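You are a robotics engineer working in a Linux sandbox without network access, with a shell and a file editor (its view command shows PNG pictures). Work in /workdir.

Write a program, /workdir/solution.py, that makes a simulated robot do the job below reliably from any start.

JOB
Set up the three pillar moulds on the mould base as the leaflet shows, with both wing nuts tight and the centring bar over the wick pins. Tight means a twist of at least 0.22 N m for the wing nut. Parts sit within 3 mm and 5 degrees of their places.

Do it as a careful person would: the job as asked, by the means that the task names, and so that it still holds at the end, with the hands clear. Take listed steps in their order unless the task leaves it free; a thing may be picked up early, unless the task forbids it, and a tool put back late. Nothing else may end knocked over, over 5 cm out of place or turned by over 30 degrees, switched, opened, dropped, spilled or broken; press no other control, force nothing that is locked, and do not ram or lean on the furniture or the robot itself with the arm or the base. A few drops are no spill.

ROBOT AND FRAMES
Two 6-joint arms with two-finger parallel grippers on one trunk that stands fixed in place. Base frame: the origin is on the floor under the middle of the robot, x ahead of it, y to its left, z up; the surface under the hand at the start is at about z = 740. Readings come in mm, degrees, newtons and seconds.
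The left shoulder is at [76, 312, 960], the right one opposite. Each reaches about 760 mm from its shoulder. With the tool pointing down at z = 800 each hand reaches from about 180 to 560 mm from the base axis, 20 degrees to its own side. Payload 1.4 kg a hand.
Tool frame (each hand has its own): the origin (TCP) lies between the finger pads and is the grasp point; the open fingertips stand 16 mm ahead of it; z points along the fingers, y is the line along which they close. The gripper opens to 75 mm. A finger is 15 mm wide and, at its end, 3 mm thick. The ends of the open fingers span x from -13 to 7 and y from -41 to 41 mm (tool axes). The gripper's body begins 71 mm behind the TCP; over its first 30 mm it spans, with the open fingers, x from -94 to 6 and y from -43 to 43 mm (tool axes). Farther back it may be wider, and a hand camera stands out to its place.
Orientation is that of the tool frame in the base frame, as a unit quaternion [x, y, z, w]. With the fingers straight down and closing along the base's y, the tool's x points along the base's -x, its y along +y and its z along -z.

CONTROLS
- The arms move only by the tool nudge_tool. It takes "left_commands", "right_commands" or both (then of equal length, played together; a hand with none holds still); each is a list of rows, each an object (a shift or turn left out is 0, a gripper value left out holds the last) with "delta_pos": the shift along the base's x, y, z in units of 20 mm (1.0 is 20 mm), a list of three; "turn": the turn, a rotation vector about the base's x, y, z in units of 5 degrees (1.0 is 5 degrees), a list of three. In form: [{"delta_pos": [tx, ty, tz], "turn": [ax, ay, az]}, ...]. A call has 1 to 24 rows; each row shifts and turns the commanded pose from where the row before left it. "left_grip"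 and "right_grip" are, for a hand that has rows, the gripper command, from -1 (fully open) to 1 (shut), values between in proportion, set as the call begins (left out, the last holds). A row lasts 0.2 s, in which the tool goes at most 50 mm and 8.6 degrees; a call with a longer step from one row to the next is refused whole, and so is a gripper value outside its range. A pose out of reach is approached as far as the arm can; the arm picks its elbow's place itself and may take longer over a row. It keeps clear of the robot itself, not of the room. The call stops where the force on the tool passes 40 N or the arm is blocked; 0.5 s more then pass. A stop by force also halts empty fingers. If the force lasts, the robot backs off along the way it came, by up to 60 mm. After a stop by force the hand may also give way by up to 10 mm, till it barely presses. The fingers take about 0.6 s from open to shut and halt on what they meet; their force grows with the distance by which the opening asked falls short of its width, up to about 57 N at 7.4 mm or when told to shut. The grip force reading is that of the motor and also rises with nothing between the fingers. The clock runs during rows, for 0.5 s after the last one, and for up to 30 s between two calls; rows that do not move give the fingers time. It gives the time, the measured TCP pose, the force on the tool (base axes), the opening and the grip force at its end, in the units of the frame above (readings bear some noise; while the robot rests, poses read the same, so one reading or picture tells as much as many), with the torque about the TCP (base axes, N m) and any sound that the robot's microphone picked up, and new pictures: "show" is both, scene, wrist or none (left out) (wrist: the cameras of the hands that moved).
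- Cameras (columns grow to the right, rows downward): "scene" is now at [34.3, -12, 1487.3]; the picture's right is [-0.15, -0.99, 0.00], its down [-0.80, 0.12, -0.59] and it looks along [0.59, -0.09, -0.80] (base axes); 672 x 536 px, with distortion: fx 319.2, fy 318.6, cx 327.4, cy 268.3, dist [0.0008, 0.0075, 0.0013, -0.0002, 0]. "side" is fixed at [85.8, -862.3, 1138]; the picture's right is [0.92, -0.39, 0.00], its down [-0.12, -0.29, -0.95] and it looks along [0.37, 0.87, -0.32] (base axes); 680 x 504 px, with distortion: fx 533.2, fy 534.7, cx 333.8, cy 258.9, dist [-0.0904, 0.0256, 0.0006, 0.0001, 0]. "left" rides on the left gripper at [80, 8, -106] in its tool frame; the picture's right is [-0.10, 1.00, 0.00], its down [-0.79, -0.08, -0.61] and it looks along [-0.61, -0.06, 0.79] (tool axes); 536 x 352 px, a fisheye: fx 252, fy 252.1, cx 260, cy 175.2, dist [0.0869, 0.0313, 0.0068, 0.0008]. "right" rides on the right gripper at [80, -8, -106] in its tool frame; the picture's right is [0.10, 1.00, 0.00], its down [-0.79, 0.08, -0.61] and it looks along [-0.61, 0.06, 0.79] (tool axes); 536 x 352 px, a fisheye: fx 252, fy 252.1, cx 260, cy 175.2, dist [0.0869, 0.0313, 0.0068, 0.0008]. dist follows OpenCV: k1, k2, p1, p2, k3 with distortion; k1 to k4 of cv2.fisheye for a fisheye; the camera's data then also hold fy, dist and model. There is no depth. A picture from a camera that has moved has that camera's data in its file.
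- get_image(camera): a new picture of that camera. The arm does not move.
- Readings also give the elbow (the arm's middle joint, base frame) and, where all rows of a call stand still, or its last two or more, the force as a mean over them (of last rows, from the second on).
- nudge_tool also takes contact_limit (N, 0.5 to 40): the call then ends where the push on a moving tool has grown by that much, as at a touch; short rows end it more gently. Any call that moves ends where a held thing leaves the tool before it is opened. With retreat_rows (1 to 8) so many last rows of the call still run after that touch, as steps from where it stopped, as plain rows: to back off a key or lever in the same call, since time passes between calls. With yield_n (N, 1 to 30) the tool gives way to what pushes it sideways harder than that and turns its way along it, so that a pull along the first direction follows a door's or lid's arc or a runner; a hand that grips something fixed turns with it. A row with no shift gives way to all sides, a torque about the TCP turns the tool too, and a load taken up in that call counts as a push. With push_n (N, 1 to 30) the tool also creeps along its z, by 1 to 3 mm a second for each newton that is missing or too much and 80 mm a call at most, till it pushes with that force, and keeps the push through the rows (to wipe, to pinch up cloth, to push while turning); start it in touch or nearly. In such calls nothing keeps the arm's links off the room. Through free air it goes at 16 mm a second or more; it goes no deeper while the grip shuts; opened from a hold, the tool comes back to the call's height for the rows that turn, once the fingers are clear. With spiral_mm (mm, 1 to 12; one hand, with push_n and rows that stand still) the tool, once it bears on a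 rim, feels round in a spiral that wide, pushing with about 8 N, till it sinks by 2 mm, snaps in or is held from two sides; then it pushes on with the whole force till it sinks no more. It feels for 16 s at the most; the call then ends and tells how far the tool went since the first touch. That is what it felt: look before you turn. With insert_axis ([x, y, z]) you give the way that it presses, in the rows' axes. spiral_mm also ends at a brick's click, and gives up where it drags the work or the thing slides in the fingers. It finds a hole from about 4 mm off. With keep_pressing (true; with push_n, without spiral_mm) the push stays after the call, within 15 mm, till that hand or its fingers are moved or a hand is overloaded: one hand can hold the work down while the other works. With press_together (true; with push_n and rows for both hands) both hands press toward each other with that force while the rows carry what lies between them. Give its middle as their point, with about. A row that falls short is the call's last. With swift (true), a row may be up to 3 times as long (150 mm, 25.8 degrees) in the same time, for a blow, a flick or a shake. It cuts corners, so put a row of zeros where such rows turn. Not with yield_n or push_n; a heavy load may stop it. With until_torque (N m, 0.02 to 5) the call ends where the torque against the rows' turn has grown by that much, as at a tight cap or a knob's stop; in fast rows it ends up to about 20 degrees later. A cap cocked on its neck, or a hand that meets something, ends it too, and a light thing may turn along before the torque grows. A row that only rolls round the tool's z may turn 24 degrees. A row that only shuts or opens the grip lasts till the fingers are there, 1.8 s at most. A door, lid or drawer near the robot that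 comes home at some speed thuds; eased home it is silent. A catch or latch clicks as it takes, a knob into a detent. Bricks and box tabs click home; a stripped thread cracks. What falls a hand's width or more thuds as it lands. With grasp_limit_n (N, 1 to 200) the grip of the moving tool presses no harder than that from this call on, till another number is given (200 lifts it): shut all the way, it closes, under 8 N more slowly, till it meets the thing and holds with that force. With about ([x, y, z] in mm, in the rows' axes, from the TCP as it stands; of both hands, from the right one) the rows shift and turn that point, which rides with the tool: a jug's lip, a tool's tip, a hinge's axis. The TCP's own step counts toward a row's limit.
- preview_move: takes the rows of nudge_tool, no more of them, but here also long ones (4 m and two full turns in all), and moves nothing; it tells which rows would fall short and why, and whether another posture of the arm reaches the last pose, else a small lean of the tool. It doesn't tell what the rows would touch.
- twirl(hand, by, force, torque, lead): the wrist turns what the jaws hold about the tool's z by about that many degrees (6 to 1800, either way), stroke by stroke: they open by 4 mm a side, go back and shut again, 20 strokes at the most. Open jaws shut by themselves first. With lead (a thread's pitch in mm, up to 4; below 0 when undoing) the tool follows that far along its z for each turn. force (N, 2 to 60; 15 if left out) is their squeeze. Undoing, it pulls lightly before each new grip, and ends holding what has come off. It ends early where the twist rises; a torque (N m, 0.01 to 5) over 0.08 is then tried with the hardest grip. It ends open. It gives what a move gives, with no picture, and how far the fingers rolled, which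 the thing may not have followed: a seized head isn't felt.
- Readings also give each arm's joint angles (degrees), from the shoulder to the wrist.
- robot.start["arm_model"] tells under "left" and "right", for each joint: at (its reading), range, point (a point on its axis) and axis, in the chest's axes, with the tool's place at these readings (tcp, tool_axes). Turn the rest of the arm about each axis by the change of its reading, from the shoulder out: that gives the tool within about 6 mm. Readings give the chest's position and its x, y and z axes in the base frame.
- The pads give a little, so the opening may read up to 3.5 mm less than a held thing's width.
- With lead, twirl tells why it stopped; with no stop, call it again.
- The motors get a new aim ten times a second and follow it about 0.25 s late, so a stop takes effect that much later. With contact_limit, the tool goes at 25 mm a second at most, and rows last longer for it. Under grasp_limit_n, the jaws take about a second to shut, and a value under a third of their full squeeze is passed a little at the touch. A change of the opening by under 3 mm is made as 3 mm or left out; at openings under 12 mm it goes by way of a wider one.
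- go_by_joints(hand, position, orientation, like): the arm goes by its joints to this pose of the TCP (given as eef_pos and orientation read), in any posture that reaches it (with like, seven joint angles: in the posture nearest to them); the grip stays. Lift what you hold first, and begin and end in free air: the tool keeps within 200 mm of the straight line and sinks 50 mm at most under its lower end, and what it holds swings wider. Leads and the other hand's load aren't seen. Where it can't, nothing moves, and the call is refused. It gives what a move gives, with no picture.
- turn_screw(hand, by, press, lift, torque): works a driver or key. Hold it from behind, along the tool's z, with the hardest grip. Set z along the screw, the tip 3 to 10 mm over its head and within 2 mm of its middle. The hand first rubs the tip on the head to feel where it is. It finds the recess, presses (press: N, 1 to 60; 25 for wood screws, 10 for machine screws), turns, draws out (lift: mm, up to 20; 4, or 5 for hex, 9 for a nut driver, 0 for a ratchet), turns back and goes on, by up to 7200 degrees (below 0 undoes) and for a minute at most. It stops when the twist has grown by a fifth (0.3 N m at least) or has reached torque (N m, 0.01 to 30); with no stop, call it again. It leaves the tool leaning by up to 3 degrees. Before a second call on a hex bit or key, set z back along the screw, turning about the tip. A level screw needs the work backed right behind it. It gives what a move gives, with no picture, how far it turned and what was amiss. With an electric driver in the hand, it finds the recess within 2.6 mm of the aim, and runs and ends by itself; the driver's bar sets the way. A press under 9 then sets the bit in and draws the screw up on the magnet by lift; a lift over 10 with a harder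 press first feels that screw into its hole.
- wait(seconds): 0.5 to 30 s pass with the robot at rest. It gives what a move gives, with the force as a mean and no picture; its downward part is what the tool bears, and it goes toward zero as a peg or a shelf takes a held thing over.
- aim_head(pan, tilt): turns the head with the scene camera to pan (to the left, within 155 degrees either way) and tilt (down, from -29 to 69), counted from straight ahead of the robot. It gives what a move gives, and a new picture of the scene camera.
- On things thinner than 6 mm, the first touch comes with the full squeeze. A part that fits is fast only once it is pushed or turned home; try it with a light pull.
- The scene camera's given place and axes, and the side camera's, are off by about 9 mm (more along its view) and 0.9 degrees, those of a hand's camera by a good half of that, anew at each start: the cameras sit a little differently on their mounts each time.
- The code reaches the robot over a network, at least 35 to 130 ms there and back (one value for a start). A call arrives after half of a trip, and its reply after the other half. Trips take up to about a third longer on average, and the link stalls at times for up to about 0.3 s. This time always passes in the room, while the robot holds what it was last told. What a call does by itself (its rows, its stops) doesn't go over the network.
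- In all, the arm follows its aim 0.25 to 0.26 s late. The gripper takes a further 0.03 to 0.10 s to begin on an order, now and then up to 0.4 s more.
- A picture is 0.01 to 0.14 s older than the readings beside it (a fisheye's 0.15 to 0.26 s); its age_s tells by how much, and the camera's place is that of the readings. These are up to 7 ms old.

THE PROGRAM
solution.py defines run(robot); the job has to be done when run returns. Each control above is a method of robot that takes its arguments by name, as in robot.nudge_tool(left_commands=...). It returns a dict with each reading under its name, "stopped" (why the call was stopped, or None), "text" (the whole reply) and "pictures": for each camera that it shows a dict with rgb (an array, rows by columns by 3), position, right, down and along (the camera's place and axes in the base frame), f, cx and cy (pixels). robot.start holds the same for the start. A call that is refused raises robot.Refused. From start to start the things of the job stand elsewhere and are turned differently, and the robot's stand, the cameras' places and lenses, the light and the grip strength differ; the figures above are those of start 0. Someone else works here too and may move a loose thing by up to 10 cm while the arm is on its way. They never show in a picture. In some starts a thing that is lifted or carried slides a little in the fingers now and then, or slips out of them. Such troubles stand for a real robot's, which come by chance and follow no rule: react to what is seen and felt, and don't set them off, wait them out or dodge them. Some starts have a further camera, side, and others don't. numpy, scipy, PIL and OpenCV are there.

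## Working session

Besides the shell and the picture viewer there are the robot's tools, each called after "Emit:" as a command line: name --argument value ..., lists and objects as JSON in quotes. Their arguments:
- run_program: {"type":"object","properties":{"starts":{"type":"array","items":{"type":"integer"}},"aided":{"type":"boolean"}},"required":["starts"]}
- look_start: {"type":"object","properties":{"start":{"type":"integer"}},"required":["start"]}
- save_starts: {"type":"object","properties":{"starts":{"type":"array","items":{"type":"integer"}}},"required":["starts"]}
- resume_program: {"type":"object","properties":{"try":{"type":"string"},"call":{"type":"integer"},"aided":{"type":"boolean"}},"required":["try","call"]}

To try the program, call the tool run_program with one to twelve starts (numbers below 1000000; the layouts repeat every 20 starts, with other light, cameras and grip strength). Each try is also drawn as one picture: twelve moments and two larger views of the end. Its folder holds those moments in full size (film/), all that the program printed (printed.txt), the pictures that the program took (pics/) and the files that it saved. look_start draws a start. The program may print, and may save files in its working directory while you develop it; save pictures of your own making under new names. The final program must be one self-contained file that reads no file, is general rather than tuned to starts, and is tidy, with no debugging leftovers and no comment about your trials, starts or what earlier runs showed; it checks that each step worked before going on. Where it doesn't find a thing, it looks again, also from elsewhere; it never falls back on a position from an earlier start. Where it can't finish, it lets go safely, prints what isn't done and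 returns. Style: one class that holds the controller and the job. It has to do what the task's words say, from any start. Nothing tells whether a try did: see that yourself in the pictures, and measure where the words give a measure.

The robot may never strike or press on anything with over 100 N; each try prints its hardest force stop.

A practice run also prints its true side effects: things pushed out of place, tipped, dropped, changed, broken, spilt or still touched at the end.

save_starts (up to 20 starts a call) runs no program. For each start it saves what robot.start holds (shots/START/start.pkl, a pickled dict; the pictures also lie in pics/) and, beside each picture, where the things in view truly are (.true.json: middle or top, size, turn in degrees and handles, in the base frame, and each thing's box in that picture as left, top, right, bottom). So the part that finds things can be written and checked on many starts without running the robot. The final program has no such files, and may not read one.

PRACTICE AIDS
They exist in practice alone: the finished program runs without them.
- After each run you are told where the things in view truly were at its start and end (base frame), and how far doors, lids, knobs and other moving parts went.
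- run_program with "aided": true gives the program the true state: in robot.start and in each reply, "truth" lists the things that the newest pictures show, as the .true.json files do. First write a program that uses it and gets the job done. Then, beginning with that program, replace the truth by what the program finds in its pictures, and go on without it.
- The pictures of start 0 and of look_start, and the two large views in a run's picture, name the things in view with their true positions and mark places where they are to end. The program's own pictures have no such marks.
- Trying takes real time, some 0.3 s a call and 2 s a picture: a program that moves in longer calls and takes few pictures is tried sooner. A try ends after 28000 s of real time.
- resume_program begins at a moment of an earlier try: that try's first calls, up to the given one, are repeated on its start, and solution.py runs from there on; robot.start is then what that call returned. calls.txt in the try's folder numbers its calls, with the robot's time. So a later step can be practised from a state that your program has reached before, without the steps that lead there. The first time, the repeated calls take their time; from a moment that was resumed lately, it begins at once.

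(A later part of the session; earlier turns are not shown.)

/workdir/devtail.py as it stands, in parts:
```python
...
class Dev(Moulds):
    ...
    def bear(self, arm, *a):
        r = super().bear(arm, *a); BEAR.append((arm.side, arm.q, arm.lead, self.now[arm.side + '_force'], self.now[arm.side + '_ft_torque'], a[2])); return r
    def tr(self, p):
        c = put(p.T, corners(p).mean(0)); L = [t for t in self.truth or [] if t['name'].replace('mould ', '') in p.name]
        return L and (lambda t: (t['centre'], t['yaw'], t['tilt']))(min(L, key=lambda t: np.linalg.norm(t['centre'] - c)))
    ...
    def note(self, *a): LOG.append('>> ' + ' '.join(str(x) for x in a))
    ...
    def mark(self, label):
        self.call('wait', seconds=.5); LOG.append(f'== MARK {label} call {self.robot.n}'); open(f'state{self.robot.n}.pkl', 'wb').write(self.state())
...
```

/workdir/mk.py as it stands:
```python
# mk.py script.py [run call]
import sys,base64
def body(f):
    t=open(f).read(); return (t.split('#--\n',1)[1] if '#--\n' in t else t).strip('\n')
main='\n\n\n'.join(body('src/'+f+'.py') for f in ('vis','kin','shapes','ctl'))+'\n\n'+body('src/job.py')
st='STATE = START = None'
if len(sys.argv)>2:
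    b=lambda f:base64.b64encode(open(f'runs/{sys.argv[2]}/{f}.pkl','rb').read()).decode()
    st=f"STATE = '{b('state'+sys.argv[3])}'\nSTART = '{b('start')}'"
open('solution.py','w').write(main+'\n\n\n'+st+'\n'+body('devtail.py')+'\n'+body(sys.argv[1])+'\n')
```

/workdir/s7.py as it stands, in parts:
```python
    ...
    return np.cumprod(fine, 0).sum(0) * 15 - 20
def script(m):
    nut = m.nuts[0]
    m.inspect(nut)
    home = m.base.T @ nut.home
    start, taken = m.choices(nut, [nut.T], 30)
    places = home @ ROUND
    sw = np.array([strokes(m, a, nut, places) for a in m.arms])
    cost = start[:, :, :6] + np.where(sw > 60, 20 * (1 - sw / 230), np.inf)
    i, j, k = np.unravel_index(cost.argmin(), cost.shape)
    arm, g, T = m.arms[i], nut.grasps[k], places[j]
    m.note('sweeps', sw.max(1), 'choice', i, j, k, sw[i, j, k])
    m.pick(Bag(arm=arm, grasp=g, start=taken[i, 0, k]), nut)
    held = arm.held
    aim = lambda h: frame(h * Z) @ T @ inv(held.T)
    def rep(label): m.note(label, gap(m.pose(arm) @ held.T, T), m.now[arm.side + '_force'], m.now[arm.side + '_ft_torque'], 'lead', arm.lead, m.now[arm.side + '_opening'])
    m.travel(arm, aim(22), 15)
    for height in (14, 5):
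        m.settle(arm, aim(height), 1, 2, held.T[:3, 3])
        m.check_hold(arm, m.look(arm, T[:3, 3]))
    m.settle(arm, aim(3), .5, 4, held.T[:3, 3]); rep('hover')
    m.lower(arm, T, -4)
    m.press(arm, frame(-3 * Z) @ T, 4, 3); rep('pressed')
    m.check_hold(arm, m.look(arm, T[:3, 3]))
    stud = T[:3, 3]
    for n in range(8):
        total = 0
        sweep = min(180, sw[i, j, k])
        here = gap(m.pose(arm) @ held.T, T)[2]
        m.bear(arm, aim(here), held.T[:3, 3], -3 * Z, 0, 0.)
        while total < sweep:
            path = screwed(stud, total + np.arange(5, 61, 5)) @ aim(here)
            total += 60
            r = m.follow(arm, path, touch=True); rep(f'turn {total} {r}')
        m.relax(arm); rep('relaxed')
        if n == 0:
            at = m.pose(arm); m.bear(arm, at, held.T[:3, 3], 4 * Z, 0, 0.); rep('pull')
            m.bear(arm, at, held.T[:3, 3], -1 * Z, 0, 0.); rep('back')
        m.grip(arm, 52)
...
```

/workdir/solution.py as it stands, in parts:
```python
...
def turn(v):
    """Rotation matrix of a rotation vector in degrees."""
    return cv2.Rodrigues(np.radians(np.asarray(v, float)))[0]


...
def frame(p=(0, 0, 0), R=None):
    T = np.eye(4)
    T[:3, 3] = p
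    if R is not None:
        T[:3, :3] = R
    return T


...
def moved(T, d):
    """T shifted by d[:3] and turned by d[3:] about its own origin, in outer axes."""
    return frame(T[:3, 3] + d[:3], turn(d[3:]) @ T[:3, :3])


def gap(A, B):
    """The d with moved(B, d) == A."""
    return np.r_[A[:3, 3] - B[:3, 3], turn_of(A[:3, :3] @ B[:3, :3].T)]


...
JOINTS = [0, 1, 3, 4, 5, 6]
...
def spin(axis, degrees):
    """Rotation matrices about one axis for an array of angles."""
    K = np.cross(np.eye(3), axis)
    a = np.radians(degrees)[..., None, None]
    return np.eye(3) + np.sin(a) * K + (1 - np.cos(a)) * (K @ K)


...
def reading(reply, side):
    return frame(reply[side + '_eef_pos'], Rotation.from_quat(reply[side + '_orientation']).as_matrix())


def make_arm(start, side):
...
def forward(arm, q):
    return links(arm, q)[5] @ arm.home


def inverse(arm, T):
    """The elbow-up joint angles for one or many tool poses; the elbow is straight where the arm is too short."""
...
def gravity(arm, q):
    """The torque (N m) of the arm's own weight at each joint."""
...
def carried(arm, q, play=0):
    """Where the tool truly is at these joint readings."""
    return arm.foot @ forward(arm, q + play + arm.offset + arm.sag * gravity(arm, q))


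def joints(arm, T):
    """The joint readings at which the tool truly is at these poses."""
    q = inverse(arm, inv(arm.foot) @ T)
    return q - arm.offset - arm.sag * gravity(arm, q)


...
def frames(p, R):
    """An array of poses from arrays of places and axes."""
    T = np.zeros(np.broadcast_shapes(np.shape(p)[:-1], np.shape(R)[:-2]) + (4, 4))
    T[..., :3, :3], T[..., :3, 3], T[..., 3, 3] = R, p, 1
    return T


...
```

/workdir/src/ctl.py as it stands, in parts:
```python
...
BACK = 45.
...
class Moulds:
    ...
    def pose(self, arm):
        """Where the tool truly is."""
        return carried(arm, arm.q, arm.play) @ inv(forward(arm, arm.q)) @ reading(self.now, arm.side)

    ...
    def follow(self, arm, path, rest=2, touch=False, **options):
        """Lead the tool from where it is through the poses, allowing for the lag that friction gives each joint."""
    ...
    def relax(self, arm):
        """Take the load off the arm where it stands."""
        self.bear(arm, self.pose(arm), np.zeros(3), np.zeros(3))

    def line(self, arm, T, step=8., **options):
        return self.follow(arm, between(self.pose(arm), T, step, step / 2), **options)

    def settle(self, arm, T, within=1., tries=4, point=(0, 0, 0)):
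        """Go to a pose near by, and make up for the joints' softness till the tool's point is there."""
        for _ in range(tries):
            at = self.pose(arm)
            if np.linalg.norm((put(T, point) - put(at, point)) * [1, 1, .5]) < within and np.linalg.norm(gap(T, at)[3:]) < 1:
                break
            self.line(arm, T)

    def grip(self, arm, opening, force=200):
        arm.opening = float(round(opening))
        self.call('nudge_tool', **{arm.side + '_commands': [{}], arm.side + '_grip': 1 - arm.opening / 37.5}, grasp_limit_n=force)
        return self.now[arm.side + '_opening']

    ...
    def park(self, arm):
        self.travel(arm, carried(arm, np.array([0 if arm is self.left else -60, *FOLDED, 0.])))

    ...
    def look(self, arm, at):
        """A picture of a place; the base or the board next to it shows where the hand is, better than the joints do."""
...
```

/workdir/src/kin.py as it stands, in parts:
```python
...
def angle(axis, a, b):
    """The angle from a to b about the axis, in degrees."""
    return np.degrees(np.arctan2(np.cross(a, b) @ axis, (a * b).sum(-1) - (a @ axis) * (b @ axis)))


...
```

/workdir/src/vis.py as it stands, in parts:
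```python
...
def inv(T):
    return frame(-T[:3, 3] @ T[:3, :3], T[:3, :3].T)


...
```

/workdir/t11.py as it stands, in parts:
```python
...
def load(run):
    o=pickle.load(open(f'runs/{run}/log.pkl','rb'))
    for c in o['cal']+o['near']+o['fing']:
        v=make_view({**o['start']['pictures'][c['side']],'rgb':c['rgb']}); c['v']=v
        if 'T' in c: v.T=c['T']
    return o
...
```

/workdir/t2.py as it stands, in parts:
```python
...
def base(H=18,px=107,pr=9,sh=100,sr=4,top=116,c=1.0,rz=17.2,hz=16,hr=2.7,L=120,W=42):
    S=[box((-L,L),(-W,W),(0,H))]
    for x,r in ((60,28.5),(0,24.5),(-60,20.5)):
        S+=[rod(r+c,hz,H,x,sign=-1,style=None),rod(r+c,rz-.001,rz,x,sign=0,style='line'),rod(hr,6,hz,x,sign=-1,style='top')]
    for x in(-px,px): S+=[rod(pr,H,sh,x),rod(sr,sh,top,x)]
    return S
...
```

Emit:
run_program --starts '[1,3,14]' --aided true

```text
start 1: the program ran to its end; ended at 204 s after 83 calls; force stops 0; side effects: none; picture: runs/026_start1/film.png
truly, at the start (base frame, mm): mould base middle [382.0, -100.0, 798.0], turned 148.0 degrees; small seal middle [303.0, 169.0, 753.0], turned 103.0 degrees; wick pin middle [530.0, 248.0, 814.0], turned -87.0 degrees; small mould tube middle [485.0, 94.0, 789.0], turned -42.0 degrees; medium seal middle [338.0, 63.0, 755.0], turned 87.0 degrees; wick pin middle [534.0, 178.0, 814.0], turned -87.0 degrees; medium mould tube middle [381.0, 174.0, 789.0], turned 97.0 degrees; large seal middle [311.0, 246.0, 755.0], turned 29.0 degrees; wick pin middle [537.0, 109.0, 814.0], turned -87.0 degrees; large mould tube middle [474.0, 181.0, 789.0], turned 33.0 degrees; clamp plate middle [410.0, -421.0, 761.0], turned 0.0 degrees; centring bar middle [390.0, -549.0, 746.0], turned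 -169.0 degrees; wing nut middle [311.0, -320.0, 755.0], turned 90.0 degrees; wing nut middle [401.0, -361.0, 755.0], turned -157.0 degrees; black bag middle [140.0, 766.0, 949.0], its own corners [[8.0, 570.0, 948.0], [271.0, 570.0, 951.0], [271.0, 970.0, 948.0], [8.0, 970.0, 948.0]], 100% lying open; clamp board middle [410.0, -395.0, 749.0], turned -90.0 degrees
truly, at the end (base frame, mm): mould base middle [382.0, -100.0, 798.0], turned 148.0 degrees; small seal middle [303.0, 169.0, 753.0], turned 103.0 degrees; wick pin middle [530.0, 248.0, 814.0], turned -87.0 degrees; small mould tube middle [485.0, 94.0, 789.0], turned -42.0 degrees; medium seal middle [338.0, 63.0, 755.0], turned 87.0 degrees; wick pin middle [534.0, 178.0, 814.0], turned -87.0 degrees; medium mould tube middle [381.0, 174.0, 789.0], turned 97.0 degrees; large seal middle [311.0, 246.0, 755.0], turned 29.0 degrees; wick pin middle [537.0, 109.0, 814.0], turned -87.0 degrees; large mould tube middle [474.0, 181.0, 789.0], turned 33.0 degrees; clamp plate middle [410.0, -421.0, 761.0], turned 0.0 degrees; centring bar middle [390.0, -549.0, 746.0], turned -169.0 degrees; wing nut middle [311.0, -320.0, 755.0], turned 90.0 degrees; wing nut middle [401.0, -361.0, 755.0], turned -157.0 degrees; clamp board middle [410.0, -395.0, 749.0], turned -90.0 degrees; seal board middle [442.0, 174.0, 755.0], turned -87.0 degrees
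calls 83 real 107

start 3: the program ran to its end; ended at 225 s after 87 calls; force stops 0; side effects: none; picture: runs/026_start3/film.png
truly, at the start (base frame, mm): mould base middle [484.0, -177.0, 798.0], turned 148.0 degrees; small seal middle [423.0, 101.0, 755.0], turned -7.0 degrees; wick pin middle [607.0, 179.0, 814.0], turned -86.0 degrees; small mould tube middle [481.0, 79.0, 789.0], turned -6.0 degrees; medium seal middle [478.0, 5.0, 755.0], turned -159.0 degrees; wick pin middle [612.0, 109.0, 814.0], turned -86.0 degrees; medium mould tube middle [553.0, 270.0, 761.0], turned -3.0 degrees; large seal middle [387.0, 195.0, 755.0], turned -50.0 degrees; wick pin middle [616.0, 40.0, 814.0], turned -86.0 degrees; large mould tube middle [571.0, 123.0, 789.0], turned 7.0 degrees; clamp plate middle [510.0, -471.0, 761.0], turned 0.0 degrees; centring bar middle [516.0, -635.0, 746.0], turned 30.0 degrees; wing nut middle [396.0, -319.0, 746.0], turned -158.0 degrees; wing nut middle [456.0, -396.0, 755.0], turned 33.0 degrees; black bag middle [240.0, 716.0, 949.0], its own corners [[108.0, 520.0, 948.0], [371.0, 520.0, 951.0], [371.0, 920.0, 948.0], [108.0, 920.0, 948.0]], 100% lying open; candle pack middle [-40.0, 610.0, 989.0], turned 1.0 degrees
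truly, at the end (base frame, mm): mould base middle [484.0, -177.0, 798.0], turned 148.0 degrees; small seal middle [423.0, 101.0, 755.0], turned -7.0 degrees; wick pin middle [607.0, 179.0, 814.0], turned -86.0 degrees; small mould tube middle [481.0, 79.0, 789.0], turned -6.0 degrees; medium seal middle [478.0, 5.0, 755.0], turned -159.0 degrees; wick pin middle [612.0, 109.0, 814.0], turned -86.0 degrees; medium mould tube middle [553.0, 270.0, 761.0], turned -3.0 degrees; large seal middle [387.0, 195.0, 755.0], turned -50.0 degrees; wick pin middle [616.0, 40.0, 814.0], turned -86.0 degrees; large mould tube middle [571.0, 123.0, 789.0], turned 7.0 degrees; clamp plate middle [510.0, -471.0, 761.0], turned 0.0 degrees; centring bar middle [516.0, -635.0, 746.0], turned 30.0 degrees; wing nut middle [396.0, -319.0, 746.0], turned -158.0 degrees; wing nut middle [456.0, -396.0, 755.0], turned 33.0 degrees; candle pack middle [-40.0, 609.0, 973.0], turned -1.0 degrees; candle pack middle [-40.0, 610.0, 989.0], turned 1.0 degrees
calls 87 real 117

start 14: the program ran to its end; ended at 208 s after 83 calls; force stops 0; side effects: none; picture: runs/026_start14/film.png
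truly, at the start (base frame, mm): mould base middle [395.0, -113.0, 798.0], turned -30.0 degrees; small seal middle [289.0, 155.0, 755.0], turned 45.0 degrees; wick pin middle [501.0, 224.0, 814.0], turned -90.0 degrees; small mould tube middle [464.0, 62.0, 789.0], turned -163.0 degrees; medium seal middle [276.0, 79.0, 754.0], turned -66.0 degrees; wick pin middle [501.0, 154.0, 814.0], turned -90.0 degrees; medium mould tube middle [601.0, 177.0, 761.0], turned 94.0 degrees; large seal middle [334.0, 258.0, 755.0], turned 98.0 degrees; wick pin middle [501.0, 85.0, 814.0], turned -90.0 degrees; large mould tube middle [408.0, 157.0, 789.0], turned 44.0 degrees; clamp plate middle [410.0, -421.0, 761.0], turned 0.0 degrees; centring bar middle [364.0, -527.0, 752.0], turned -143.0 degrees; wing nut middle [493.0, -313.0, 755.0], turned -87.0 degrees; wing nut middle [356.0, -306.0, 755.0], turned -152.0 degrees; black bag middle [140.0, 766.0, 949.0], its own corners [[8.0, 570.0, 948.0], [271.0, 570.0, 951.0], [271.0, 970.0, 948.0], [8.0, 970.0, 948.0]], 100% lying open; clamp board middle [410.0, -395.0, 749.0], turned -90.0 degrees
truly, at the end (base frame, mm): mould base middle [395.0, -113.0, 798.0], turned -30.0 degrees; small seal middle [289.0, 155.0, 755.0], turned 45.0 degrees; wick pin middle [501.0, 224.0, 814.0], turned -90.0 degrees; small mould tube middle [464.0, 62.0, 789.0], turned -163.0 degrees; medium seal middle [276.0, 79.0, 754.0], turned -66.0 degrees; wick pin middle [501.0, 154.0, 814.0], turned -90.0 degrees; medium mould tube middle [601.0, 177.0, 761.0], turned 94.0 degrees; large seal middle [334.0, 258.0, 755.0], turned 98.0 degrees; wick pin middle [501.0, 85.0, 814.0], turned -90.0 degrees; large mould tube middle [408.0, 157.0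, 789.0], turned 44.0 degrees; clamp plate middle [410.0, -421.0, 761.0], turned 0.0 degrees; centring bar middle [364.0, -527.0, 752.0], turned -143.0 degrees; wing nut middle [493.0, -313.0, 755.0], turned -87.0 degrees; wing nut middle [356.0, -306.0, 755.0], turned -152.0 degrees; seal board middle [410.0, 155.0, 755.0], turned -90.0 degrees; clamp board middle [410.0, -395.0, 749.0], turned -90.0 degrees
calls 83 real 112
```

```bash
cd /workdir; cat > t27.py <<'E'
import pickle,sys,numpy as np
import solution as S
from solution import *
np.set_printoptions(precision=2,suppress=True,linewidth=200)
for run in ('026_start1','026_start3','026_start14'):
    st=pickle.load(open(f'runs/{run}/start.pkl','rb')); C=pickle.load(open(f'runs/{run}/calls.pkl','rb'))
    for side in ('left','right'):
        arm=make_arm(st,side); aim=reading(st,side); rows=[]; qp=np.array(st[side+'_joint angles'])[JOINTS]
        for n,name,k,r in C:
            R=k.get(side+'_commands')
            if not R: continue
            for x in R: aim=moved(aim,np.r_[np.array(x.get('delta_pos',[0,0,0]))*20,np.array(x.get('turn',[0,0,0]))*5])
            q=np.array(r[side+'_joint angles'])[JOINTS]
            rows.append((aim,reading(r,side),q,np.sign(q-qp),r['stopped'],r['text'])); qp=q
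        if run=='026_start1':
            for aim,rd,q,s,stop,text in rows[:14]: print(gap(aim,rd),'|',inverse(arm,aim)-inverse(arm,rd),'|',gravity(arm,q)[1:],stop, 'reach' in text)
        def miss(x):
            out=[]
            for aim,rd,q,s,stop,text in rows:
                A=frame(x[:3]+aim[:3,3],aim[:3,:3]@turn(x[3:6]))
                out.append(inverse(arm,A)-inverse(arm,rd)-x[6:12]*gravity(arm,q)-x[12:18]*s)
            return np.r_[np.ravel(out),x[6]]
        f=least_squares(miss,np.zeros(18),loss='soft_l1',f_scale=.3)
        print(run,side,f.x[:6],f.x[6:12],f.x[12:],'rms',f.fun[:-1].reshape(-1,6).std(0))
E
python t27.py
```

```text
[-0.87 -0.59 -0.62 -0.16 -0.22  0.19] | [-0.3  -0.33  0.28 -0.04 -0.26 -0.1 ] | [ 1.34  5.45  0.2  -0.03  0.  ] None False
[ 0.14 -0.46 -0.17  0.16  0.14  0.31] | [ 0.29  0.16 -0.02  0.    0.19  0.59] | [ 1.24  5.44  0.19  0.01 -0.  ] None False
[ 0.27 -2.44 -1.67 -0.04  0.3   0.23] | [ 0.16  0.6  -0.57  0.1  -0.14  0.44] | [10.87  5.77  0.54  0.17 -0.01] None False
[ 2.33  2.28  2.3  -0.19 -0.63  0.05] | [-0.34 -0.55  0.42 -0.41  0.18 -0.35] | [10.62  5.81  0.61  0.17 -0.01] None False
[-1.38  1.31 -4.36  0.96  0.12 -0.23] | [ 0.19  0.57  0.03  0.26  0.29 -0.14] | [11.88  5.84  0.55 -0.27  0.02] None False
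[ 0.1  -0.53 -1.3  -0.28 -0.16 -0.04] | [ 0.03 -0.18  0.66 -0.81  0.03 -0.03] | [12.1   5.87  0.59 -0.28  0.02] None False
[-1.11  1.51  0.75 -0.32 -0.05 -0.16] | [-0.23 -0.42  0.53 -0.21 -0.42 -0.2 ] | [ 8.07  5.74  1.06  0.29 -0.03] None False
[ 0.29  1.05 -0.52 -0.08  0.33 -0.04] | [-0.26  0.2  -0.13  0.26 -0.36 -0.16] | [ 8.13  5.75  0.98  0.33 -0.03] None False
[ 2.47  0.1  -1.81  0.25 -0.3   0.21] | [-0.15  0.34 -0.08 -0.18  0.38 -0.04] | [10.48  5.83  0.54 -0.25 -0.  ] None False
[ 3.02  1.72  3.24 -0.31 -0.63  0.39] | [-0.27 -0.55  0.28 -0.27  0.47 -0.02] | [10.22  5.91  0.61 -0.26 -0.  ] None False
[ 0.79  0.03 -1.46 -0.05  0.36  0.1 ] | [-0.19  0.34 -0.28  0.13 -0.31 -0.02] | [10.97  5.7   0.55  0.04  0.01] None False
[-0.19 -1.6  -0.84  0.08  0.43  0.08] | [ 0.05  0.84 -1.28  0.75 -0.25  0.18] | [11.16  5.68  0.53  0.04  0.01] None False
[-0.85  1.17  1.31 -0.01 -0.21  0.3 ] | [ 0.1  -0.46  0.3   0.02  0.34  0.26] | [ 8.03  6.29  0.99  0.02 -0.  ] None False
[ 0.94  0.1  -0.3   0.08  0.11 -0.04] | [-0.14  0.24 -0.28  0.18 -0.11 -0.15] | [ 8.46  6.2   0.89  0.04 -0.  ] None False
026_start1 left [ 0.35 -0.5  -0.13  0.01 -0.    0.07] [-0.   -0.   -0.01 -0.   -0.3   0.43] [0.16 0.38 0.24 0.18 0.24 0.25] rms [0.13 0.23 0.28 0.24 0.18 0.19]
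[-2.21  1.26  1.08  0.3  -0.08 -0.14] | [-0.77 -0.26 -0.09  0.57 -0.26 -0.61] | [ 1.32  5.45  0.2   0.   -0.  ] None False
[ 0.54 -1.17 -0.46 -0.17 -0.2  -0.05] | [-0.07 -0.09  0.26 -0.22  0.26 -0.03] | [ 9.81  5.4   0.16 -0.14  0.01] None False
[-0.31 -1.95  2.34 -0.14 -0.63  0.14] | [ 0.04 -0.83  0.71 -0.32  0.51 -0.14] | [ 9.53  5.4   0.2  -0.17  0.01] None False
[ 0.17 -0.64  1.8   0.27 -0.27  0.41] | [-0.16 -0.39  0.08  0.02 -0.24 -0.54] | [ 7.53  5.78  0.51  0.07 -0.  ] None False
[-0.33 -0.92  0.86  0.07  0.    0.12] | [-0.15 -0.19  0.03  0.17 -0.12 -0.25] | [ 7.41  5.75  0.49  0.08 -0.  ] None False
[-1.1  -1.34 -1.29 -0.65 -0.03 -0.12] | [ 0.2   0.39 -0.01  0.55  0.22  0.45] | [ 7.12  5.23  0.11 -0.45  0.03] None False
[-0.64  0.39  1.46  0.13 -0.65  0.  ] | [ 0.39 -0.1  -0.    0.21  0.61  0.54] | [ 6.91  5.31  0.19 -0.49  0.03] None False
[ 0.84  0.39 -1.36  0.23  0.58  0.25] | [-0.18  0.66 -0.68  0.39 -0.5  -0.44] | [10.39  5.37  0.09  0.01 -0.  ] None False
[ 1.15 -0.34 -0.94  0.17  0.37 -0.16] | [-0.26  0.48 -0.51  0.27 -0.34 -0.11] | [10.64  5.37  0.08  0.03 -0.  ] None False
[-0.44 -0.85  0.94  0.32 -0.17 -0.1 ] | [-0.27 -0.48  0.28 -0.09 -0.28 -0.04] | [ 4.25  6.08  0.98  0.08 -0.02] None False
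[-1.31  0.21  0.64  0.76 -0.22 -0.06] | [-0.23 -0.72  0.67 -0.47 -0.61  0.18] | [ 3.75  6.11  1.01  0.1  -0.02] None False
[-0.35  1.6   0.67 -0.55  0.13  0.27] | [ 0.43  0.48 -0.69  0.66  0.37  0.08] | [ 6.24  5.78  0.57 -0.07  0.01] None False
[-1.12  1.24 -0.24 -0.29 -0.23  0.16] | [ 0.5   0.01  0.12 -0.09  0.43  0.26] | [ 6.37  5.71  0.49 -0.1   0.01] None False
[-0.53 -0.01  0.95 -0.35  0.08  0.06] | [ 0.14  0.15 -0.37  0.55  0.17  0.07] | [ 7.99  5.5   0.28 -0.22  0.01] None False
026_start1 right [ 1.13  0.1  -0.27  0.09 -0.15  0.07] [-0.    0.01 -0.01 -0.17 -0.23 -1.27] [0.19 0.31 0.24 0.19 0.28 0.22] rms [0.16 0.21 0.28 0.22 0.18 0.19]
026_start3 left [-1.26  0.2  -0.17 -0.17  0.07  0.01] [-0.   -0.03  0.08 -0.15 -0.14 -3.01] [0.14 0.43 0.32 0.39 0.22 0.25] rms [0.13 0.28 0.55 0.4  0.17 0.17]
026_start3 right [ 0.37 -0.47 -1.02 -0.05  0.06  0.  ] [-0.    0.01  0.01 -0.26 -0.3  -1.86] [0.16 0.31 0.29 0.22 0.3  0.27] rms [0.13 0.31 0.38 0.33 0.13 0.18]
026_start14 left [ 0.32 -0.2  -0.52  0.    0.06  0.01] [ 0.    0.01 -0.02  0.06 -0.1  -2.17] [0.12 0.37 0.31 0.25 0.24 0.24] rms [0.12 0.2  0.23 0.22 0.16 0.18]
026_start14 right [-0.59 -0.34  0.56  0.17 -0.1   0.07] [-0.   -0.02  0.01  0.02 -0.27 -2.15] [0.17 0.34 0.26 0.15 0.27 0.24] rms [0.13 0.17 0.2  0.19 0.17 0.2 ]
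```

```bash
cd /workdir; grep -A3 ">> sweeps" runs/025_start1/log.txt | head -3; grep -A14 ">> pressed" runs/025_start1/log.txt | cut -c1-200; grep "err" runs/026_start1/log.txt | head -24;  python - <<'E'
import pickle,numpy as np
from solution import *
np.set_printoptions(precision=2,suppress=True,linewidth=200)
st=pickle.load(open(f'runs/026_start1/start.pkl','rb')); C=pickle.load(open(f'runs/026_start1/calls.pkl','rb'))
arm=make_arm(st,'right')
print(arm.limits, arm.points, arm.wrist)
for n,name,k,r in C[45:80:3]:
    q=np.array(r['right_joint angles'])[JOINTS]; print(q, gap(reading(r,'right'),forward(arm,q)))
s=pickle.load(open('runs/025_start1/state674.pkl','rb')); print(s['arms'][1]['q'], s['errors'][:48].reshape(8,6))
E
```

```text
>> sweeps [[-20 -20 -20 -20  40  40]
 [ 55 220 205 205 175 115]] choice 1 17 1 220
621 1034.6 nudge r n1 {'right_grip': -0.46666666666666656, 'grasp_limit_n': 200} [ 340.3 -276.1  822.7] F[ 0.4 -0.6 -0.2] o55.2 
>> pressed [-0.3 -0.2 -0.2 -0.3  0.2  0.3] [-1.1, -0.9, -0.6] [0.06, -0.08, -0.02] lead [-0.1  0.1 -0.   0.  -0.2  0.1] 38.0
   fit#21 base pic[647] score 0.72 seen 458 d [ 0.6  0.4 -1.5 -0.1 -0.4 -0.1]
   fit#22 wing nut pic[647] score 0.58 seen 151 d [ 2.4 -0.3  1.   0.2  0.9  0. ]
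   fit#23 wing nut pic[647] score 0.58 seen 151 d [ 2.4 -0.3  1.   0.2  0.9  0. ]
   fit#24 wing nut pic[647] score 0.57 seen 151 d [ 2.4 -0.3  1.   0.2  1.  -0. ]
>> HOLD [ 473.2 -157.2  866.7] ([472.0, -156.0, 866.0], -136.0, 0)
648 1076.7 nudge r n3  [ 469.5 -161.3  876. ] F[ 0.4 -1.   0.8] o38.0 
649 1080.1 nudge r n14  [ 468.7 -159.3  876.2] F[-1.2 -0.5  0.4] o38.0 
>> turn 60 None [  0.4  -0.5  -1.1   1.9  -0.4 -59.7] [-1.2, -0.5, 0.4] [-0.06, -0.03, 0.05] lead [ 0.2  2.9 -3.5  3.5 -0.2  0.9] 38.0
650 1083.5 nudge r n14  [ 470.5 -157.2  877. ] F[3.6 1.2 2.8] o38.0 
>> turn 120 None [   0.2   -0.7   -1.4    1.6   -0.3 -120.1] [3.6, 1.2, 2.8] [-0.17, 0.01, 0.04] lead [ 0.1  4.6 -6.6  6.1  0.2  0.9] 38.0
651 1086.9 nudge r n14  [ 473.3 -157.1  877.6] F[2.6 0.8 0.5] o38.2 
>> turn 180 None [  0.1   0.1  -1.5  -1.   -1.9 179.3] [2.6, 0.8, 0.5] [-0.06, 0.08, 0.08] lead [ 0.3  5.2 -8.5  7.7  1.3  0.6] 38.2
652 1088.1 nudge r n3  [ 472.9 -157.2  876.3] F[2.6 1.8 0.6] o38.4 
>> relaxed [  0.9   0.7  -2.7  -6.3  -4.7 179. ] [2.6, 1.8, 0.6] [-0.26, 0.2, 0.03] lead [ 0.4  4.  -7.1  6.9  1.   0.1] 38.4
>> err [ 0.7  0.8  2.  -0.4 -0.  -0.1]
>>    err [-2.4 -4.  -1.2 -0.   0.5 -0. ]
>> err [ 3.1  1.7  1.9 -0.9  0.5 -0.2]
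>>    err [-0.6  0.3 -2.8  0.9  0.1 -0.2]
>> err [-0.  -2.8 -1.9 -0.  -0.2 -0. ]
>>    err [-0.7  0.1 -1.3 -0.1 -0.1 -0.1]
>> err [-1.5  1.4  1.4 -0.4  0.1  0.1]
>>    err [-0.3 -1.8 -2.1 -0.   0.1 -0.2]
>> err [ 2.  -0.1  1.5 -0.5  0.6  0. ]
>>    err [ 2.   3.1 -3.8  0.4  0.3  0.2]
>> err [ 0.6 -2.9 -0.4 -0.8  0.1 -0.3]
>>    err [-1.9 -0.3 -1.2  0.   0.1 -0.1]
>> err [1.7 1.8 1.6 0.1 0.  0.1]
>>    err [-1.5 -2.2  0.6 -0.2  0.1 -0.4]
>> err [ 0.7 -1.7 -0.2  0.1 -0.8  0.5]
>>    err [ 0.2  0.5 -3.2 -0.   0.7 -0. ]
>> err [ 1.  -0.7  3.7 -1.  -0.1  0.1]
>>    err [ 1.1  1.5 -4.6  0.1  0.6 -0. ]
>> err [ 0.4 -2.3 -0.7 -0.1 -0.  -1.1]
>>    err [ 0.8  1.   1.  -0.2 -0.2  0.4]
>> err [ 0.9  1.5 -0.7  0.   0.2 -0.3]
>>    err [ 1.1  1.5  1.5 -0.1 -0.2  0.5]
>> err [-1.  -0.  -0.8 -0.   0.   0. ]
>>    err [-0.3  0.3  0.1  0.   0.1  0.2]
[[-148.  173.]
 [ -88.  118.]
 [   2.  175.]
 [ -88.   88.]
 [   2.  178.]
 [-118.  118.]] [[  60.22 -299.68  919.1 ]
 [  78.22 -290.87  960.  ]
 [ 109.61 -275.46 1221.7 ]
 [ 334.47 -165.57 1253.2 ]
 [ 370.06 -148.25 1179.2 ]
 [ 334.57 -165.67 1143.9 ]] [ 334.48 -165.53 1179.18]
[ 28.1  11.5  99.7  55.4  82.  -27.3] [ 0.04 -0.28  0.24 -0.   -0.03  0.02]
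[ 74.9  10.5 108.7  58.  138.   46. ] [-0.06 -0.4  -0.31  0.03 -0.03 -0.04]
[ 23.8 -12.  131.9  30.2  85.2  38.2] [-0.21 -0.53  0.09 -0.02  0.13 -0.09]
[ 41.3   4.3 110.4  54.   93.6 -80.9] [ 0.   -0.8   0.07 -0.1   0.03 -0.11]
[ -1.6  23.7 117.3  37.9  49.8  38.7] [-0.22 -0.15 -0.23 -0.07  0.02  0.04]
[ 26.5   8.9 104.2  52.5  88.2  40.2] [-0.57 -0.36  0.   -0.1   0.01  0.01]
[ -2.2   5.9 108.1  53.5  99.6 -54. ] [-0.44 -0.79  0.33 -0.08  0.01 -0.08]
[-47.5  10.8  99.6  65.7  61.3   9.3] [-0.46 -0.34  0.53  0.06 -0.02  0.02]
[-37.6  -2.2 136.7  21.2  67.6  45.7] [-0.38 -0.35 -0.18  0.01  0.03  0.07]
[  7.5  11.2  94.2  69.5 106.9 -66.3] [-0.17 -0.82  0.03  0.02  0.05 -0.03]
[-48.8  44.4  88.3  66.8  47.5  18.6] [-0.32  0.21 -0.02  0.04  0.06 -0.03]
[ -0.9   7.3 107.9  53.5 100.3 -50.9] [-0.55 -0.44 -0.01  0.01  0.02 -0.01]
[  23.6   35.9   80.2   64.5   87.7 -106.7] [[-3.13  0.58  3.5  -0.08  0.52 -0.35]
 [ 0.36  1.08 -0.08  0.02  1.54  1.36]
 [-0.   -0.03 -0.    0.13 -0.12 -0.05]
 [ 1.23 -1.12  3.04  0.29 -0.09 -0.01]
 [-2.06 -3.49  4.36 -0.22 -0.17 -0.28]
 [ 0.51 -0.09 -0.02 -0.72  1.43 -2.79]
 [ 0.   -0.01 -0.    0.34 -0.06 -0.  ]
 [-1.45  1.48  1.33 -0.15  0.55  0.01]]
```

```bash
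cd /workdir; cat > t28.py <<'E'
import pickle,numpy as np
from solution import *
np.set_printoptions(precision=2,suppress=True,linewidth=200)
s=pickle.load(open('runs/025_start1/state674.pkl','rb')); arm=Bag(**s['arms'][1])
P=carried(arm,arm.q); print(P.round(2)); stud=np.array([472,-157,0.])
def screwed(stud, degrees):
    degrees = np.asarray(degrees, float); R = spin(Z, -degrees)
    return frames(stud - R @ stud, R)
path=screwed(stud,np.arange(0,181,15))@P
q=joints(arm,path)
for a,T in zip(q,path): print(a, gap(carried(arm,a),T), gap(forward(arm,inverse(arm,T)),T))
E
python t28.py; grep -A8 "MARK stroke" runs/025_start1/log.txt | head -12 | cut -c1-200
```

```text
[[   0.69   -0.72   -0.    471.91]
 [  -0.72   -0.69    0.01 -155.72]
 [  -0.01   -0.     -1.    880.82]
 [   0.      0.      0.      1.  ]]
[  23.6    35.9    80.2    64.49   87.71 -106.7 ] [ 0.03  0.02  0.02 -0.01 -0.01  0.  ] [-0.01  0.03  0.    0.    0.    0.  ]
[ 23.91  38.45  76.    65.98  87.73 -91.39] [ 0.03  0.02  0.02 -0.01 -0.01  0.  ] [-0.01  0.03  0.    0.    0.    0.  ]
[ 23.82  41.17  71.41  67.69  87.8  -76.48] [ 0.04  0.01  0.02 -0.01 -0.01  0.  ] [-0.01  0.03  0.    0.    0.    0.  ]
[ 23.36  43.92  66.7   69.54  87.89 -61.93] [ 0.04  0.01  0.01 -0.01 -0.01  0.  ] [-0.01  0.03  0.    0.    0.    0.  ]
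[ 22.6   46.52  62.14  71.4   88.01 -47.69] [ 0.04  0.01  0.01 -0.01 -0.01  0.  ] [-0.01  0.03  0.    0.    0.    0.  ]
[ 21.6   48.8   58.1   73.11  88.14 -33.7 ] [ 0.03  0.01  0.01 -0.01 -0.01  0.  ] [-0.01  0.03  0.    0.    0.    0.  ]
[ 20.41  50.55  54.96  74.47  88.29 -19.89] [ 0.03  0.01  0.01 -0.01 -0.01  0.  ] [-0.01  0.03  0.   -0.    0.    0.  ]
[19.1  51.56 53.13 75.31 88.43 -6.19] [ 0.03  0.    0.   -0.01 -0.01  0.  ] [-0.01  0.03  0.   -0.    0.    0.  ]
[17.76 51.71 52.87 75.47 88.57  7.46] [ 0.03  0.    0.   -0.01 -0.01  0.  ] [-0.01  0.03 -0.   -0.    0.    0.  ]
[16.44 50.97 54.23 74.93 88.7  21.14] [ 0.03  0.   -0.   -0.01 -0.01  0.  ] [-0.01  0.03 -0.   -0.    0.    0.  ]
[15.21 49.44 57.   73.8  88.8  34.91] [ 0.03  0.   -0.   -0.01 -0.01  0.  ] [-0.01  0.03 -0.   -0.    0.    0.  ]
[14.15 47.32 60.8  72.25 88.88 48.85] [ 0.02  0.   -0.01 -0.01 -0.01  0.  ] [-0.01  0.03 -0.   -0.    0.    0.  ]
[13.31 44.8  65.24 70.48 88.92 63.01] [ 0.02  0.   -0.01 -0.01 -0.01  0.  ] [-0.01  0.03 -0.   -0.    0.    0.  ]
== MARK stroke call 674
675 1128.3 nudge r n3  [ 469.5 -160.6  877.9] F[-1.2 -1.2  1.5] o38.2 
676 1131.7 nudge r n14  [ 469.1 -158.7  878.3] F[-0.8  0.5  0.5] o38.2 
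>> turn 60 None [  0.3   0.3   0.    1.   -0.1 -59.6] [-0.8, 0.5, 0.5] [-0.04, 0.09, 0.02] lead [ 0.   2.1 -1.9  2.1  0.2  0.8] 38.2
677 1135.1 nudge r n14  [ 471.3 -157.2  879. ] F[1.2 1.  2.3] o38.2 
>> turn 120 None [   0.7   -0.1   -0.4    1.8    0.4 -120.1] [1.2, 1.0, 2.3] [-0.11, -0.05, 0.04] lead [ 0.2  3.8 -5.   4.8  0.8  0.9] 38.2
678 1138.5 nudge r n14  [ 473.8 -157.7  879.4] F[5.7 1.  1.9] o38.2 
>> turn 180 None [  0.4   0.1  -0.6  -1.4  -2.3 179.2] [5.7, 1.0, 1.9] [-0.11, 0.15, 0.09] lead [ 0.5  4.7 -7.5  7.   2.   0.7] 38.2
679 1139.7 nudge r n3  [ 473.4 -158.2  878.6] F[2.9 1.4 1.1] o38.4 
--
== MARK stroke call 747
```

```bash
cd /workdir; python - <<'E'
t=open('s7.py').read()
t=t[:t.index('def script')]+'''def script(m):
    nut = m.nuts[0]; arm = m.right
    g = nut.grasps[1]
    held = arm.held = Bag(part=nut, T=inv(g.T), first=inv(g.T), pad=g.pad, width=38.2)
    T = m.pose(arm) @ held.T
    stud = (m.base.T @ nut.home)[:3, 3]
    T = frame([*stud[:2], T[2, 3]], spin(Z, angle(Z, X, T[:3, 0])))
    aim = lambda h: frame(h * Z) @ T @ inv(held.T)
    def rep(label): m.note(label, gap(m.pose(arm) @ held.T, T), m.now[arm.side + '_force'], m.now[arm.side + '_ft_torque'], 'lead', arm.lead, m.now[arm.side + '_opening'])
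    m.grip(arm, 0, 200)
    for n in range(7):
        total = 0
        here = gap(m.pose(arm) @ held.T, T)[2]
        step = 60 if n < 2 else 15
        while total < 180:
            path = screwed(stud, total + np.arange(5, step + 1, 5)) @ aim(here)
            total += step
            r = m.follow(arm, path); rep(f'turn {total} {r}')
            if m.now['right_ft_torque'][2] > .55: break
        m.grip(arm, 52); rep('open')
        v = m.look(arm, stud); m.note('truth', m.tr(Bag(**{**vars(nut), 'T': T})))
        if total < 180: break
        m.follow(arm, screwed(stud, np.arange(total - 8, -1, -8)) @ aim(here))
        m.settle(arm, aim(here - .6), .8, 2, held.T[:3, 3])
        m.grip(arm, 0, 200); rep('regrip')
    arm.held = None
    m.line(arm, m.pose(arm) @ frame(-BACK * Z), 10)
    nut.T = m.base.T @ nut.home; nut.seat = nut.home
    m.park(arm); m.mark('nut0')
'''
open('s9.py','w').write(t)
E
python mk.py s9.py 025_start1 747
```

```text
(no output)
```

Emit:
resume_program --try "025_start1" --call 747 --aided true

```text
start 1: the program ran to its end; ended at 1337 s after 32 calls; force stops 0; side effects: none; picture: runs/027_start1/film.png
truly, at the start (base frame, mm): mould base middle [382.0, -100.0, 798.0], turned 148.0 degrees; small seal middle [303.0, 169.0, 753.0], turned 103.0 degrees; wick pin middle [530.0, 248.0, 814.0], turned -87.0 degrees; small mould tube middle [485.0, 94.0, 789.0], turned -42.0 degrees; medium seal middle [338.0, 63.0, 755.0], turned 87.0 degrees; wick pin middle [534.0, 178.0, 814.0], turned -87.0 degrees; medium mould tube middle [381.0, 174.0, 789.0], turned 97.0 degrees; large seal middle [311.0, 246.0, 755.0], turned 29.0 degrees; wick pin middle [537.0, 109.0, 814.0], turned -87.0 degrees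; large mould tube middle [474.0, 181.0, 789.0], turned 33.0 degrees; clamp plate middle [410.0, -421.0, 761.0], turned 0.0 degrees; centring bar middle [390.0, -549.0, 746.0], turned -169.0 degrees; wing nut middle [311.0, -320.0, 755.0], turned 90.0 degrees; wing nut middle [401.0, -361.0, 755.0], turned -157.0 degrees; black bag middle [140.0, 766.0, 949.0], its own corners [[8.0, 570.0, 948.0], [271.0, 570.0, 951.0], [271.0, 970.0, 948.0], [8.0, 970.0, 948.0]], 100% lying open; clamp board middle [410.0, -395.0, 749.0], turned -90.0 degrees
truly, at the end (base frame, mm): mould base middle [382.0, -100.0, 798.0], turned 148.0 degrees; small seal middle [432.0, -131.0, 765.0], turned -4.0 degrees; wick pin middle [431.0, -130.0, 808.0], turned -134.0 degrees; small mould tube middle [432.0, -131.0, 803.0], turned -12.0 degrees; medium seal middle [382.0, -100.0, 766.0], turned 108.0 degrees; wick pin middle [385.0, -101.0, 808.0], turned -87.0 degrees; medium mould tube middle [383.0, -100.0, 803.0], turned 149.0 degrees; large seal middle [331.0, -68.0, 765.0], turned 12.0 degrees; wick pin middle [333.0, -70.0, 808.0], turned -87.0 degrees; large mould tube middle [331.0, -68.0, 803.0], turned 5.0 degrees; clamp plate middle [382.0, -101.0, 846.0], turned 148.0 degrees; centring bar middle [390.0, -549.0, 746.0], turned -169.0 degrees; wing nut middle [472.0, -156.0, 859.0], turned 121.0 degrees; wing nut middle [396.0, -338.0, 759.0], turned -30.0 degrees; clamp board middle [410.0, -395.0, 749.0], turned -90.0 degrees; seal board middle [442.0, 174.0, 755.0], turned -87.0 degrees
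calls 779 real 133
```

```bash
cd /workdir; grep -E "^>>|MARK" runs/027_start1/log.txt | cut -c1-170; cat > t29.py <<'E'
import pickle,sys,numpy as np
from solution import *
np.set_printoptions(precision=2,suppress=True,linewidth=200)
run=sys.argv[1]; side=sys.argv[2]
st=pickle.load(open(f'runs/{run}/start.pkl','rb')); C=pickle.load(open(f'runs/{run}/calls.pkl','rb'))
arm=make_arm(st,side); aim=reading(st,side)
for n,name,k,r in C:
    R=k.get(side+'_commands')
    if not R: continue
    for x in R: aim=moved(aim,np.r_[np.array(x.get('delta_pos',[0,0,0]))*20,np.array(x.get('turn',[0,0,0]))*5])
    print(n,len(R),gap(aim,reading(r,side)),inverse(arm,aim)-inverse(arm,reading(r,side)),r[side+'_ft_torque'])
E
python t29.py 027_start1 right
```

```text
>> turn 60 None [  0.4   2.1   0.    0.5  -0.  -59.4] [-1.3, -0.9, 0.4] [0.1, 0.22, 0.04] lead [-0.1  0.3 -0.2  0.2  0.2  0.2] 37.7
>> turn 120 None [   2.1    0.     0.     0.5   -0.2 -120.3] [6.4, 2.2, 2.2] [-0.12, 0.07, 0.06] lead [-0.1  0.1  0.2  0.2  0.1 -0. ] 37.7
>> turn 180 None [  1.6  -1.2  -0.2  -1.4  -0.1 179.6] [3.8, 1.3, 2.4] [-0.31, 0.2, 0.05] lead [ 0.1  0.3 -0.2  0.2 -0.2 -0.1] 37.7
>> open [ -0.8   0.2   0.2  -0.3  -0.8 179.6] [-0.9, 0.5, 0.4] [-0.06, -0.06, 0.01] lead [ 0.1  0.3 -0.2  0.2 -0.2 -0.1] 51.8
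>> truth ([472.0, -156.0, 860.0], 43.0, 0)
>> regrip [ 0.4 -0.2 -0.2 -0.  -0.1  0.3] [1.0, 1.2, 0.4] [-0.04, 0.0, -0.03] lead [ 0.1 -0.1 -0.  -0.1 -0.2 -0.1] 37.7
>> turn 60 None [ -0.3  -0.3  -0.5  -0.2  -0.1 -59.7] [-2.8, -1.7, 0.3] [0.01, -0.19, 0.01] lead [-0.1  0.3 -0.2  0.2 -0.2  0.2] 37.7
>> turn 120 None [  -0.4   -0.3   -0.8   -0.2   -0.3 -119.7] [-0.2, -0.9, 0.9] [0.05, -0.02, 0.05] lead [-0.1  0.2  0.1  0.  -0.2  0.2] 37.7
>> turn 180 None [  0.5   0.1  -0.6  -1.6   0.6 179.6] [4.4, 1.8, 0.8] [-0.35, 0.39, 0.05] lead [-0.1  0.3 -0.2  0.2 -0.2 -0.2] 37.7
>> open [ -0.4  -0.2  -0.3  -1.   -0.1 179.3] [0.9, 1.1, 0.7] [-0.04, -0.05, 0.0] lead [-0.1  0.3 -0.2  0.2 -0.2 -0.2] 51.8
>> truth ([472.0, -156.0, 859.0], -137.0, 0)
>> regrip [ 0.5 -0.6 -1.3  0.1 -0.2  0.1] [-0.5, 0.3, -0.1] [-0.03, -0.07, 0.05] lead [-0.  -0.1 -0.2  0.2 -0.2  0.2] 37.7
>> turn 15 None [  0.5  -0.6  -1.5   0.3  -0.2 -14.6] [-0.3, -0.5, 0.4] [-0.01, 0.04, 0.02] lead [ 0.1  0.3 -0.2  0.2 -0.   0.2] 37.7
>> turn 30 None [ -0.   -0.4  -2.   -0.    0.1 -30.1] [-2.0, -2.2, -0.4] [0.06, -0.09, 0.04] lead [-0.1  0.2 -0.1  0.2  0.2  0.1] 37.7
>> turn 45 None [  0.   -0.6  -2.1  -0.6   0.1 -45.2] [-2.7, -2.0, -0.2] [0.06, -0.38, 0.04] lead [-0.1 -0.3  0.2 -0.2 -0.1 -0.1] 37.7
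>> turn 60 None [ -0.2  -0.7  -2.2  -0.6   0.1 -59.8] [-3.4, -1.6, -0.5] [-0.04, -0.21, 0.06] lead [-0.1 -0.2  0.2 -0.2 -0.2  0.2] 37.7
>> turn 75 None [ -0.3  -0.5  -2.   -0.1   0.1 -74.3] [-1.5, -1.7, 0.1] [-0.04, -0.04, 0.17] lead [-0.1  0.3 -0.2  0.2 -0.2  0.2] 37.7
>> turn 90 None [  0.1  -0.4  -2.1  -0.1   0.1 -88.2] [0.6, -0.9, 1.2] [0.04, 0.07, 0.36] lead [-0.1  0.3 -0.2  0.2  0.1  0.2] 37.7
>> turn 105 None [  -0.3   -0.6   -2.1   -0.    -0.  -103.3] [-0.1, -0.9, -0.5] [0.05, 0.12, 0.7] lead [-0.1  0.3 -0.2  0.2  0.1  0.2] 37.7
>> open [  -0.9    2.1   -2.6   -0.1    0.  -107.4] [-2.1, -0.2, 0.1] [-0.01, 0.01, 0.05] lead [-0.1  0.3 -0.2  0.2  0.1  0.2] 51.8
>> truth ([472.0, -156.0, 859.0], 121.0, 0)
== MARK nut0 call 779
748 1 [ 0.  -0.1  0.   0.   0.   0. ] [-0.01 -0.01  0.01 -0.01  0.   -0.01] [-0.04, 0.01, 0.01]
749 14 [-0.11 -2.65  1.05 -0.55  0.25 -0.63] [-0.19  0.28 -0.64  0.79  0.41  0.44] [0.1, 0.22, 0.04]
750 14 [-2.68 -2.76  0.5  -0.05  1.02 -0.37] [-0.34  0.23 -0.34  1.1  -0.26  0.02] [-0.12, 0.07, 0.06]
751 14 [-1.7  -0.39  3.05  1.25  0.68 -0.2 ] [-0.51 -0.14 -0.18  0.71 -1.37 -0.3 ] [-0.31, 0.2, 0.05]
752 1 [ 0.5  -1.69  2.55  0.81  0.01 -0.22] [-0.52 -0.27  0.02  0.09 -0.79 -0.3 ] [-0.06, -0.06, 0.01]
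754 24 [ 0.81 -1.32  3.08 -0.03 -0.51  0.27] [-0.12 -0.58  0.29 -0.16  0.23 -0.39] [0.0, 0.02, -0.02]
755 1 [ 0.71 -1.32  2.98 -0.08 -0.36  0.38] [-0.12 -0.46  0.11  0.06  0.22 -0.5 ] [0.02, 0.04, 0.01]
756 4 [ 0.37 -0.44  2.42  0.14 -0.15  0.3 ] [-0.11 -0.32 -0.05  0.19 -0.07 -0.41] [0.0, 0.01, -0.02]
757 1 [-0.03 -0.14  2.62 -0.06 -0.31  0.2 ] [ 0.05 -0.42  0.12  0.05  0.18 -0.14] [-0.04, 0.0, -0.03]
758 14 [-0.55 -0.96  0.4  -0.3   0.42 -0.34] [-0.07  0.4  -0.72  0.82  0.11  0.28] [0.01, -0.19, 0.01]
759 14 [-0.69 -1.    0.44  0.46  0.46 -0.67] [-0.35  0.04 -0.1   0.34 -0.58  0.31] [0.05, -0.02, 0.05]
760 14 [ 0.28 -0.89  3.03  1.14  0.27 -0.24] [-0.56 -0.1  -0.31  0.42 -1.17 -0.31] [-0.35, 0.39, 0.05]
761 1 [ 0.98 -0.49  2.63  0.69 -0.15  0.01] [-0.32 -0.19 -0.18  0.08 -0.64 -0.32] [-0.04, -0.05, 0.0]
763 24 [ 1.71 -1.09  1.92 -0.03 -0.37  0.45] [-0.17 -0.21 -0.06 -0.05  0.18 -0.61] [0.01, 0.0, -0.02]
764 1 [ 1.81 -1.09  1.72 -0.03 -0.37  0.45] [-0.17 -0.18 -0.06 -0.07  0.18 -0.62] [0.03, 0.03, 0.02]
765 4 [ 2.29 -1.16  1.74  0.05 -0.47  0.33] [-0.22 -0.19 -0.06 -0.19  0.15 -0.56] [-0.03, -0.03, 0.01]
766 3 [ 1.86 -0.75  2.23 -0.11 -0.24  0.06] [-0.12  0.04 -0.55  0.34  0.2  -0.17] [-0.03, 0.02, 0.04]
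767 1 [ 2.06 -0.55  2.33 -0.01 -0.28  0.05] [-0.13  0.01 -0.53  0.27  0.12 -0.19] [-0.03, -0.07, 0.05]
768 5 [ 1.31 -0.46 -0.11 -0.5   0.29 -0.25] [ 0.01  0.77 -1.21  0.9   0.34  0.26] [-0.01, 0.04, 0.02]
769 5 [ 1.85 -1.61  0.59 -0.6   0.22 -0.24] [-0.12  0.78 -1.36  1.03  0.46  0.13] [0.06, -0.09, 0.04]
770 5 [ 1.54 -0.9   0.7  -0.05  0.18 -0.08] [-0.19  0.49 -1.    0.7  -0.02 -0.12] [0.06, -0.38, 0.04]
771 5 [ 0.48 -0.44 -1.07  0.28  0.45 -0.55] [-0.27  0.57 -0.77  0.5  -0.44  0.28] [-0.04, -0.21, 0.06]
772 5 [-0.21 -0.28 -2.73  0.13  0.78 -1.24] [-0.27  0.96 -1.03  0.71 -0.42  0.97] [-0.04, -0.04, 0.17]
773 5 [-0.12 -0.47 -2.2   0.1   0.61 -3.1 ] [-0.44  0.82 -0.9   0.54 -0.35  2.65] [0.04, 0.07, 0.36]
774 5 [ 0.32 -0.06 -1.75  0.16  0.56 -4.81] [-0.6   0.7  -0.79  0.43 -0.39  4.21] [0.05, 0.12, 0.7]
775 1 [ 0.72 -2.86 -1.35  0.24  0.39 -0.7 ] [-0.54  0.34 -0.25  0.2  -0.35  0.15] [-0.01, 0.01, 0.05]
777 7 [ 0.62 -0.12 -1.36  0.22  0.49  0.08] [-0.16  0.89 -1.24  0.76 -0.37 -0.24] [-0.02, -0.02, 0.04]
778 18 [-1.54  0.48 -1.62  0.42  0.11  0.06] [-0.54  0.08  0.38 -0.03 -0.15 -0.59] [0.0, -0.01, -0.02]
```

```bash
cd /workdir; python - <<'E'
t=open('s9.py').read()
t=t[:t.index('    m.grip(arm, 0, 200)\n')]+'''    for n in range(2):
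        total = 0
        here = gap(m.pose(arm) @ held.T, T)[2]
        if n == 0: m.bear(arm, aim(here), held.T[:3, 3], -3 * Z, 0, 0.); rep('bear')
        while total < 180:
            path = screwed(stud, total + np.arange(5, 61, 5)) @ aim(here)
            total += 60
            r = m.follow(arm, path, touch=True); rep(f'turn {total} {r}')
        m.relax(arm); rep('relaxed')
        m.grip(arm, 52); rep('open')
        m.follow(arm, screwed(stud, np.arange(total - 8, -1, -8)) @ aim(here))
        m.settle(arm, aim(here - .6), .8, 2, held.T[:3, 3])
        m.grip(arm, 0, 20); rep('regrip')
'''
open('s10.py','w').write(t)
E
python mk.py s10.py 025_start1 674
```

```text
(no output)
```

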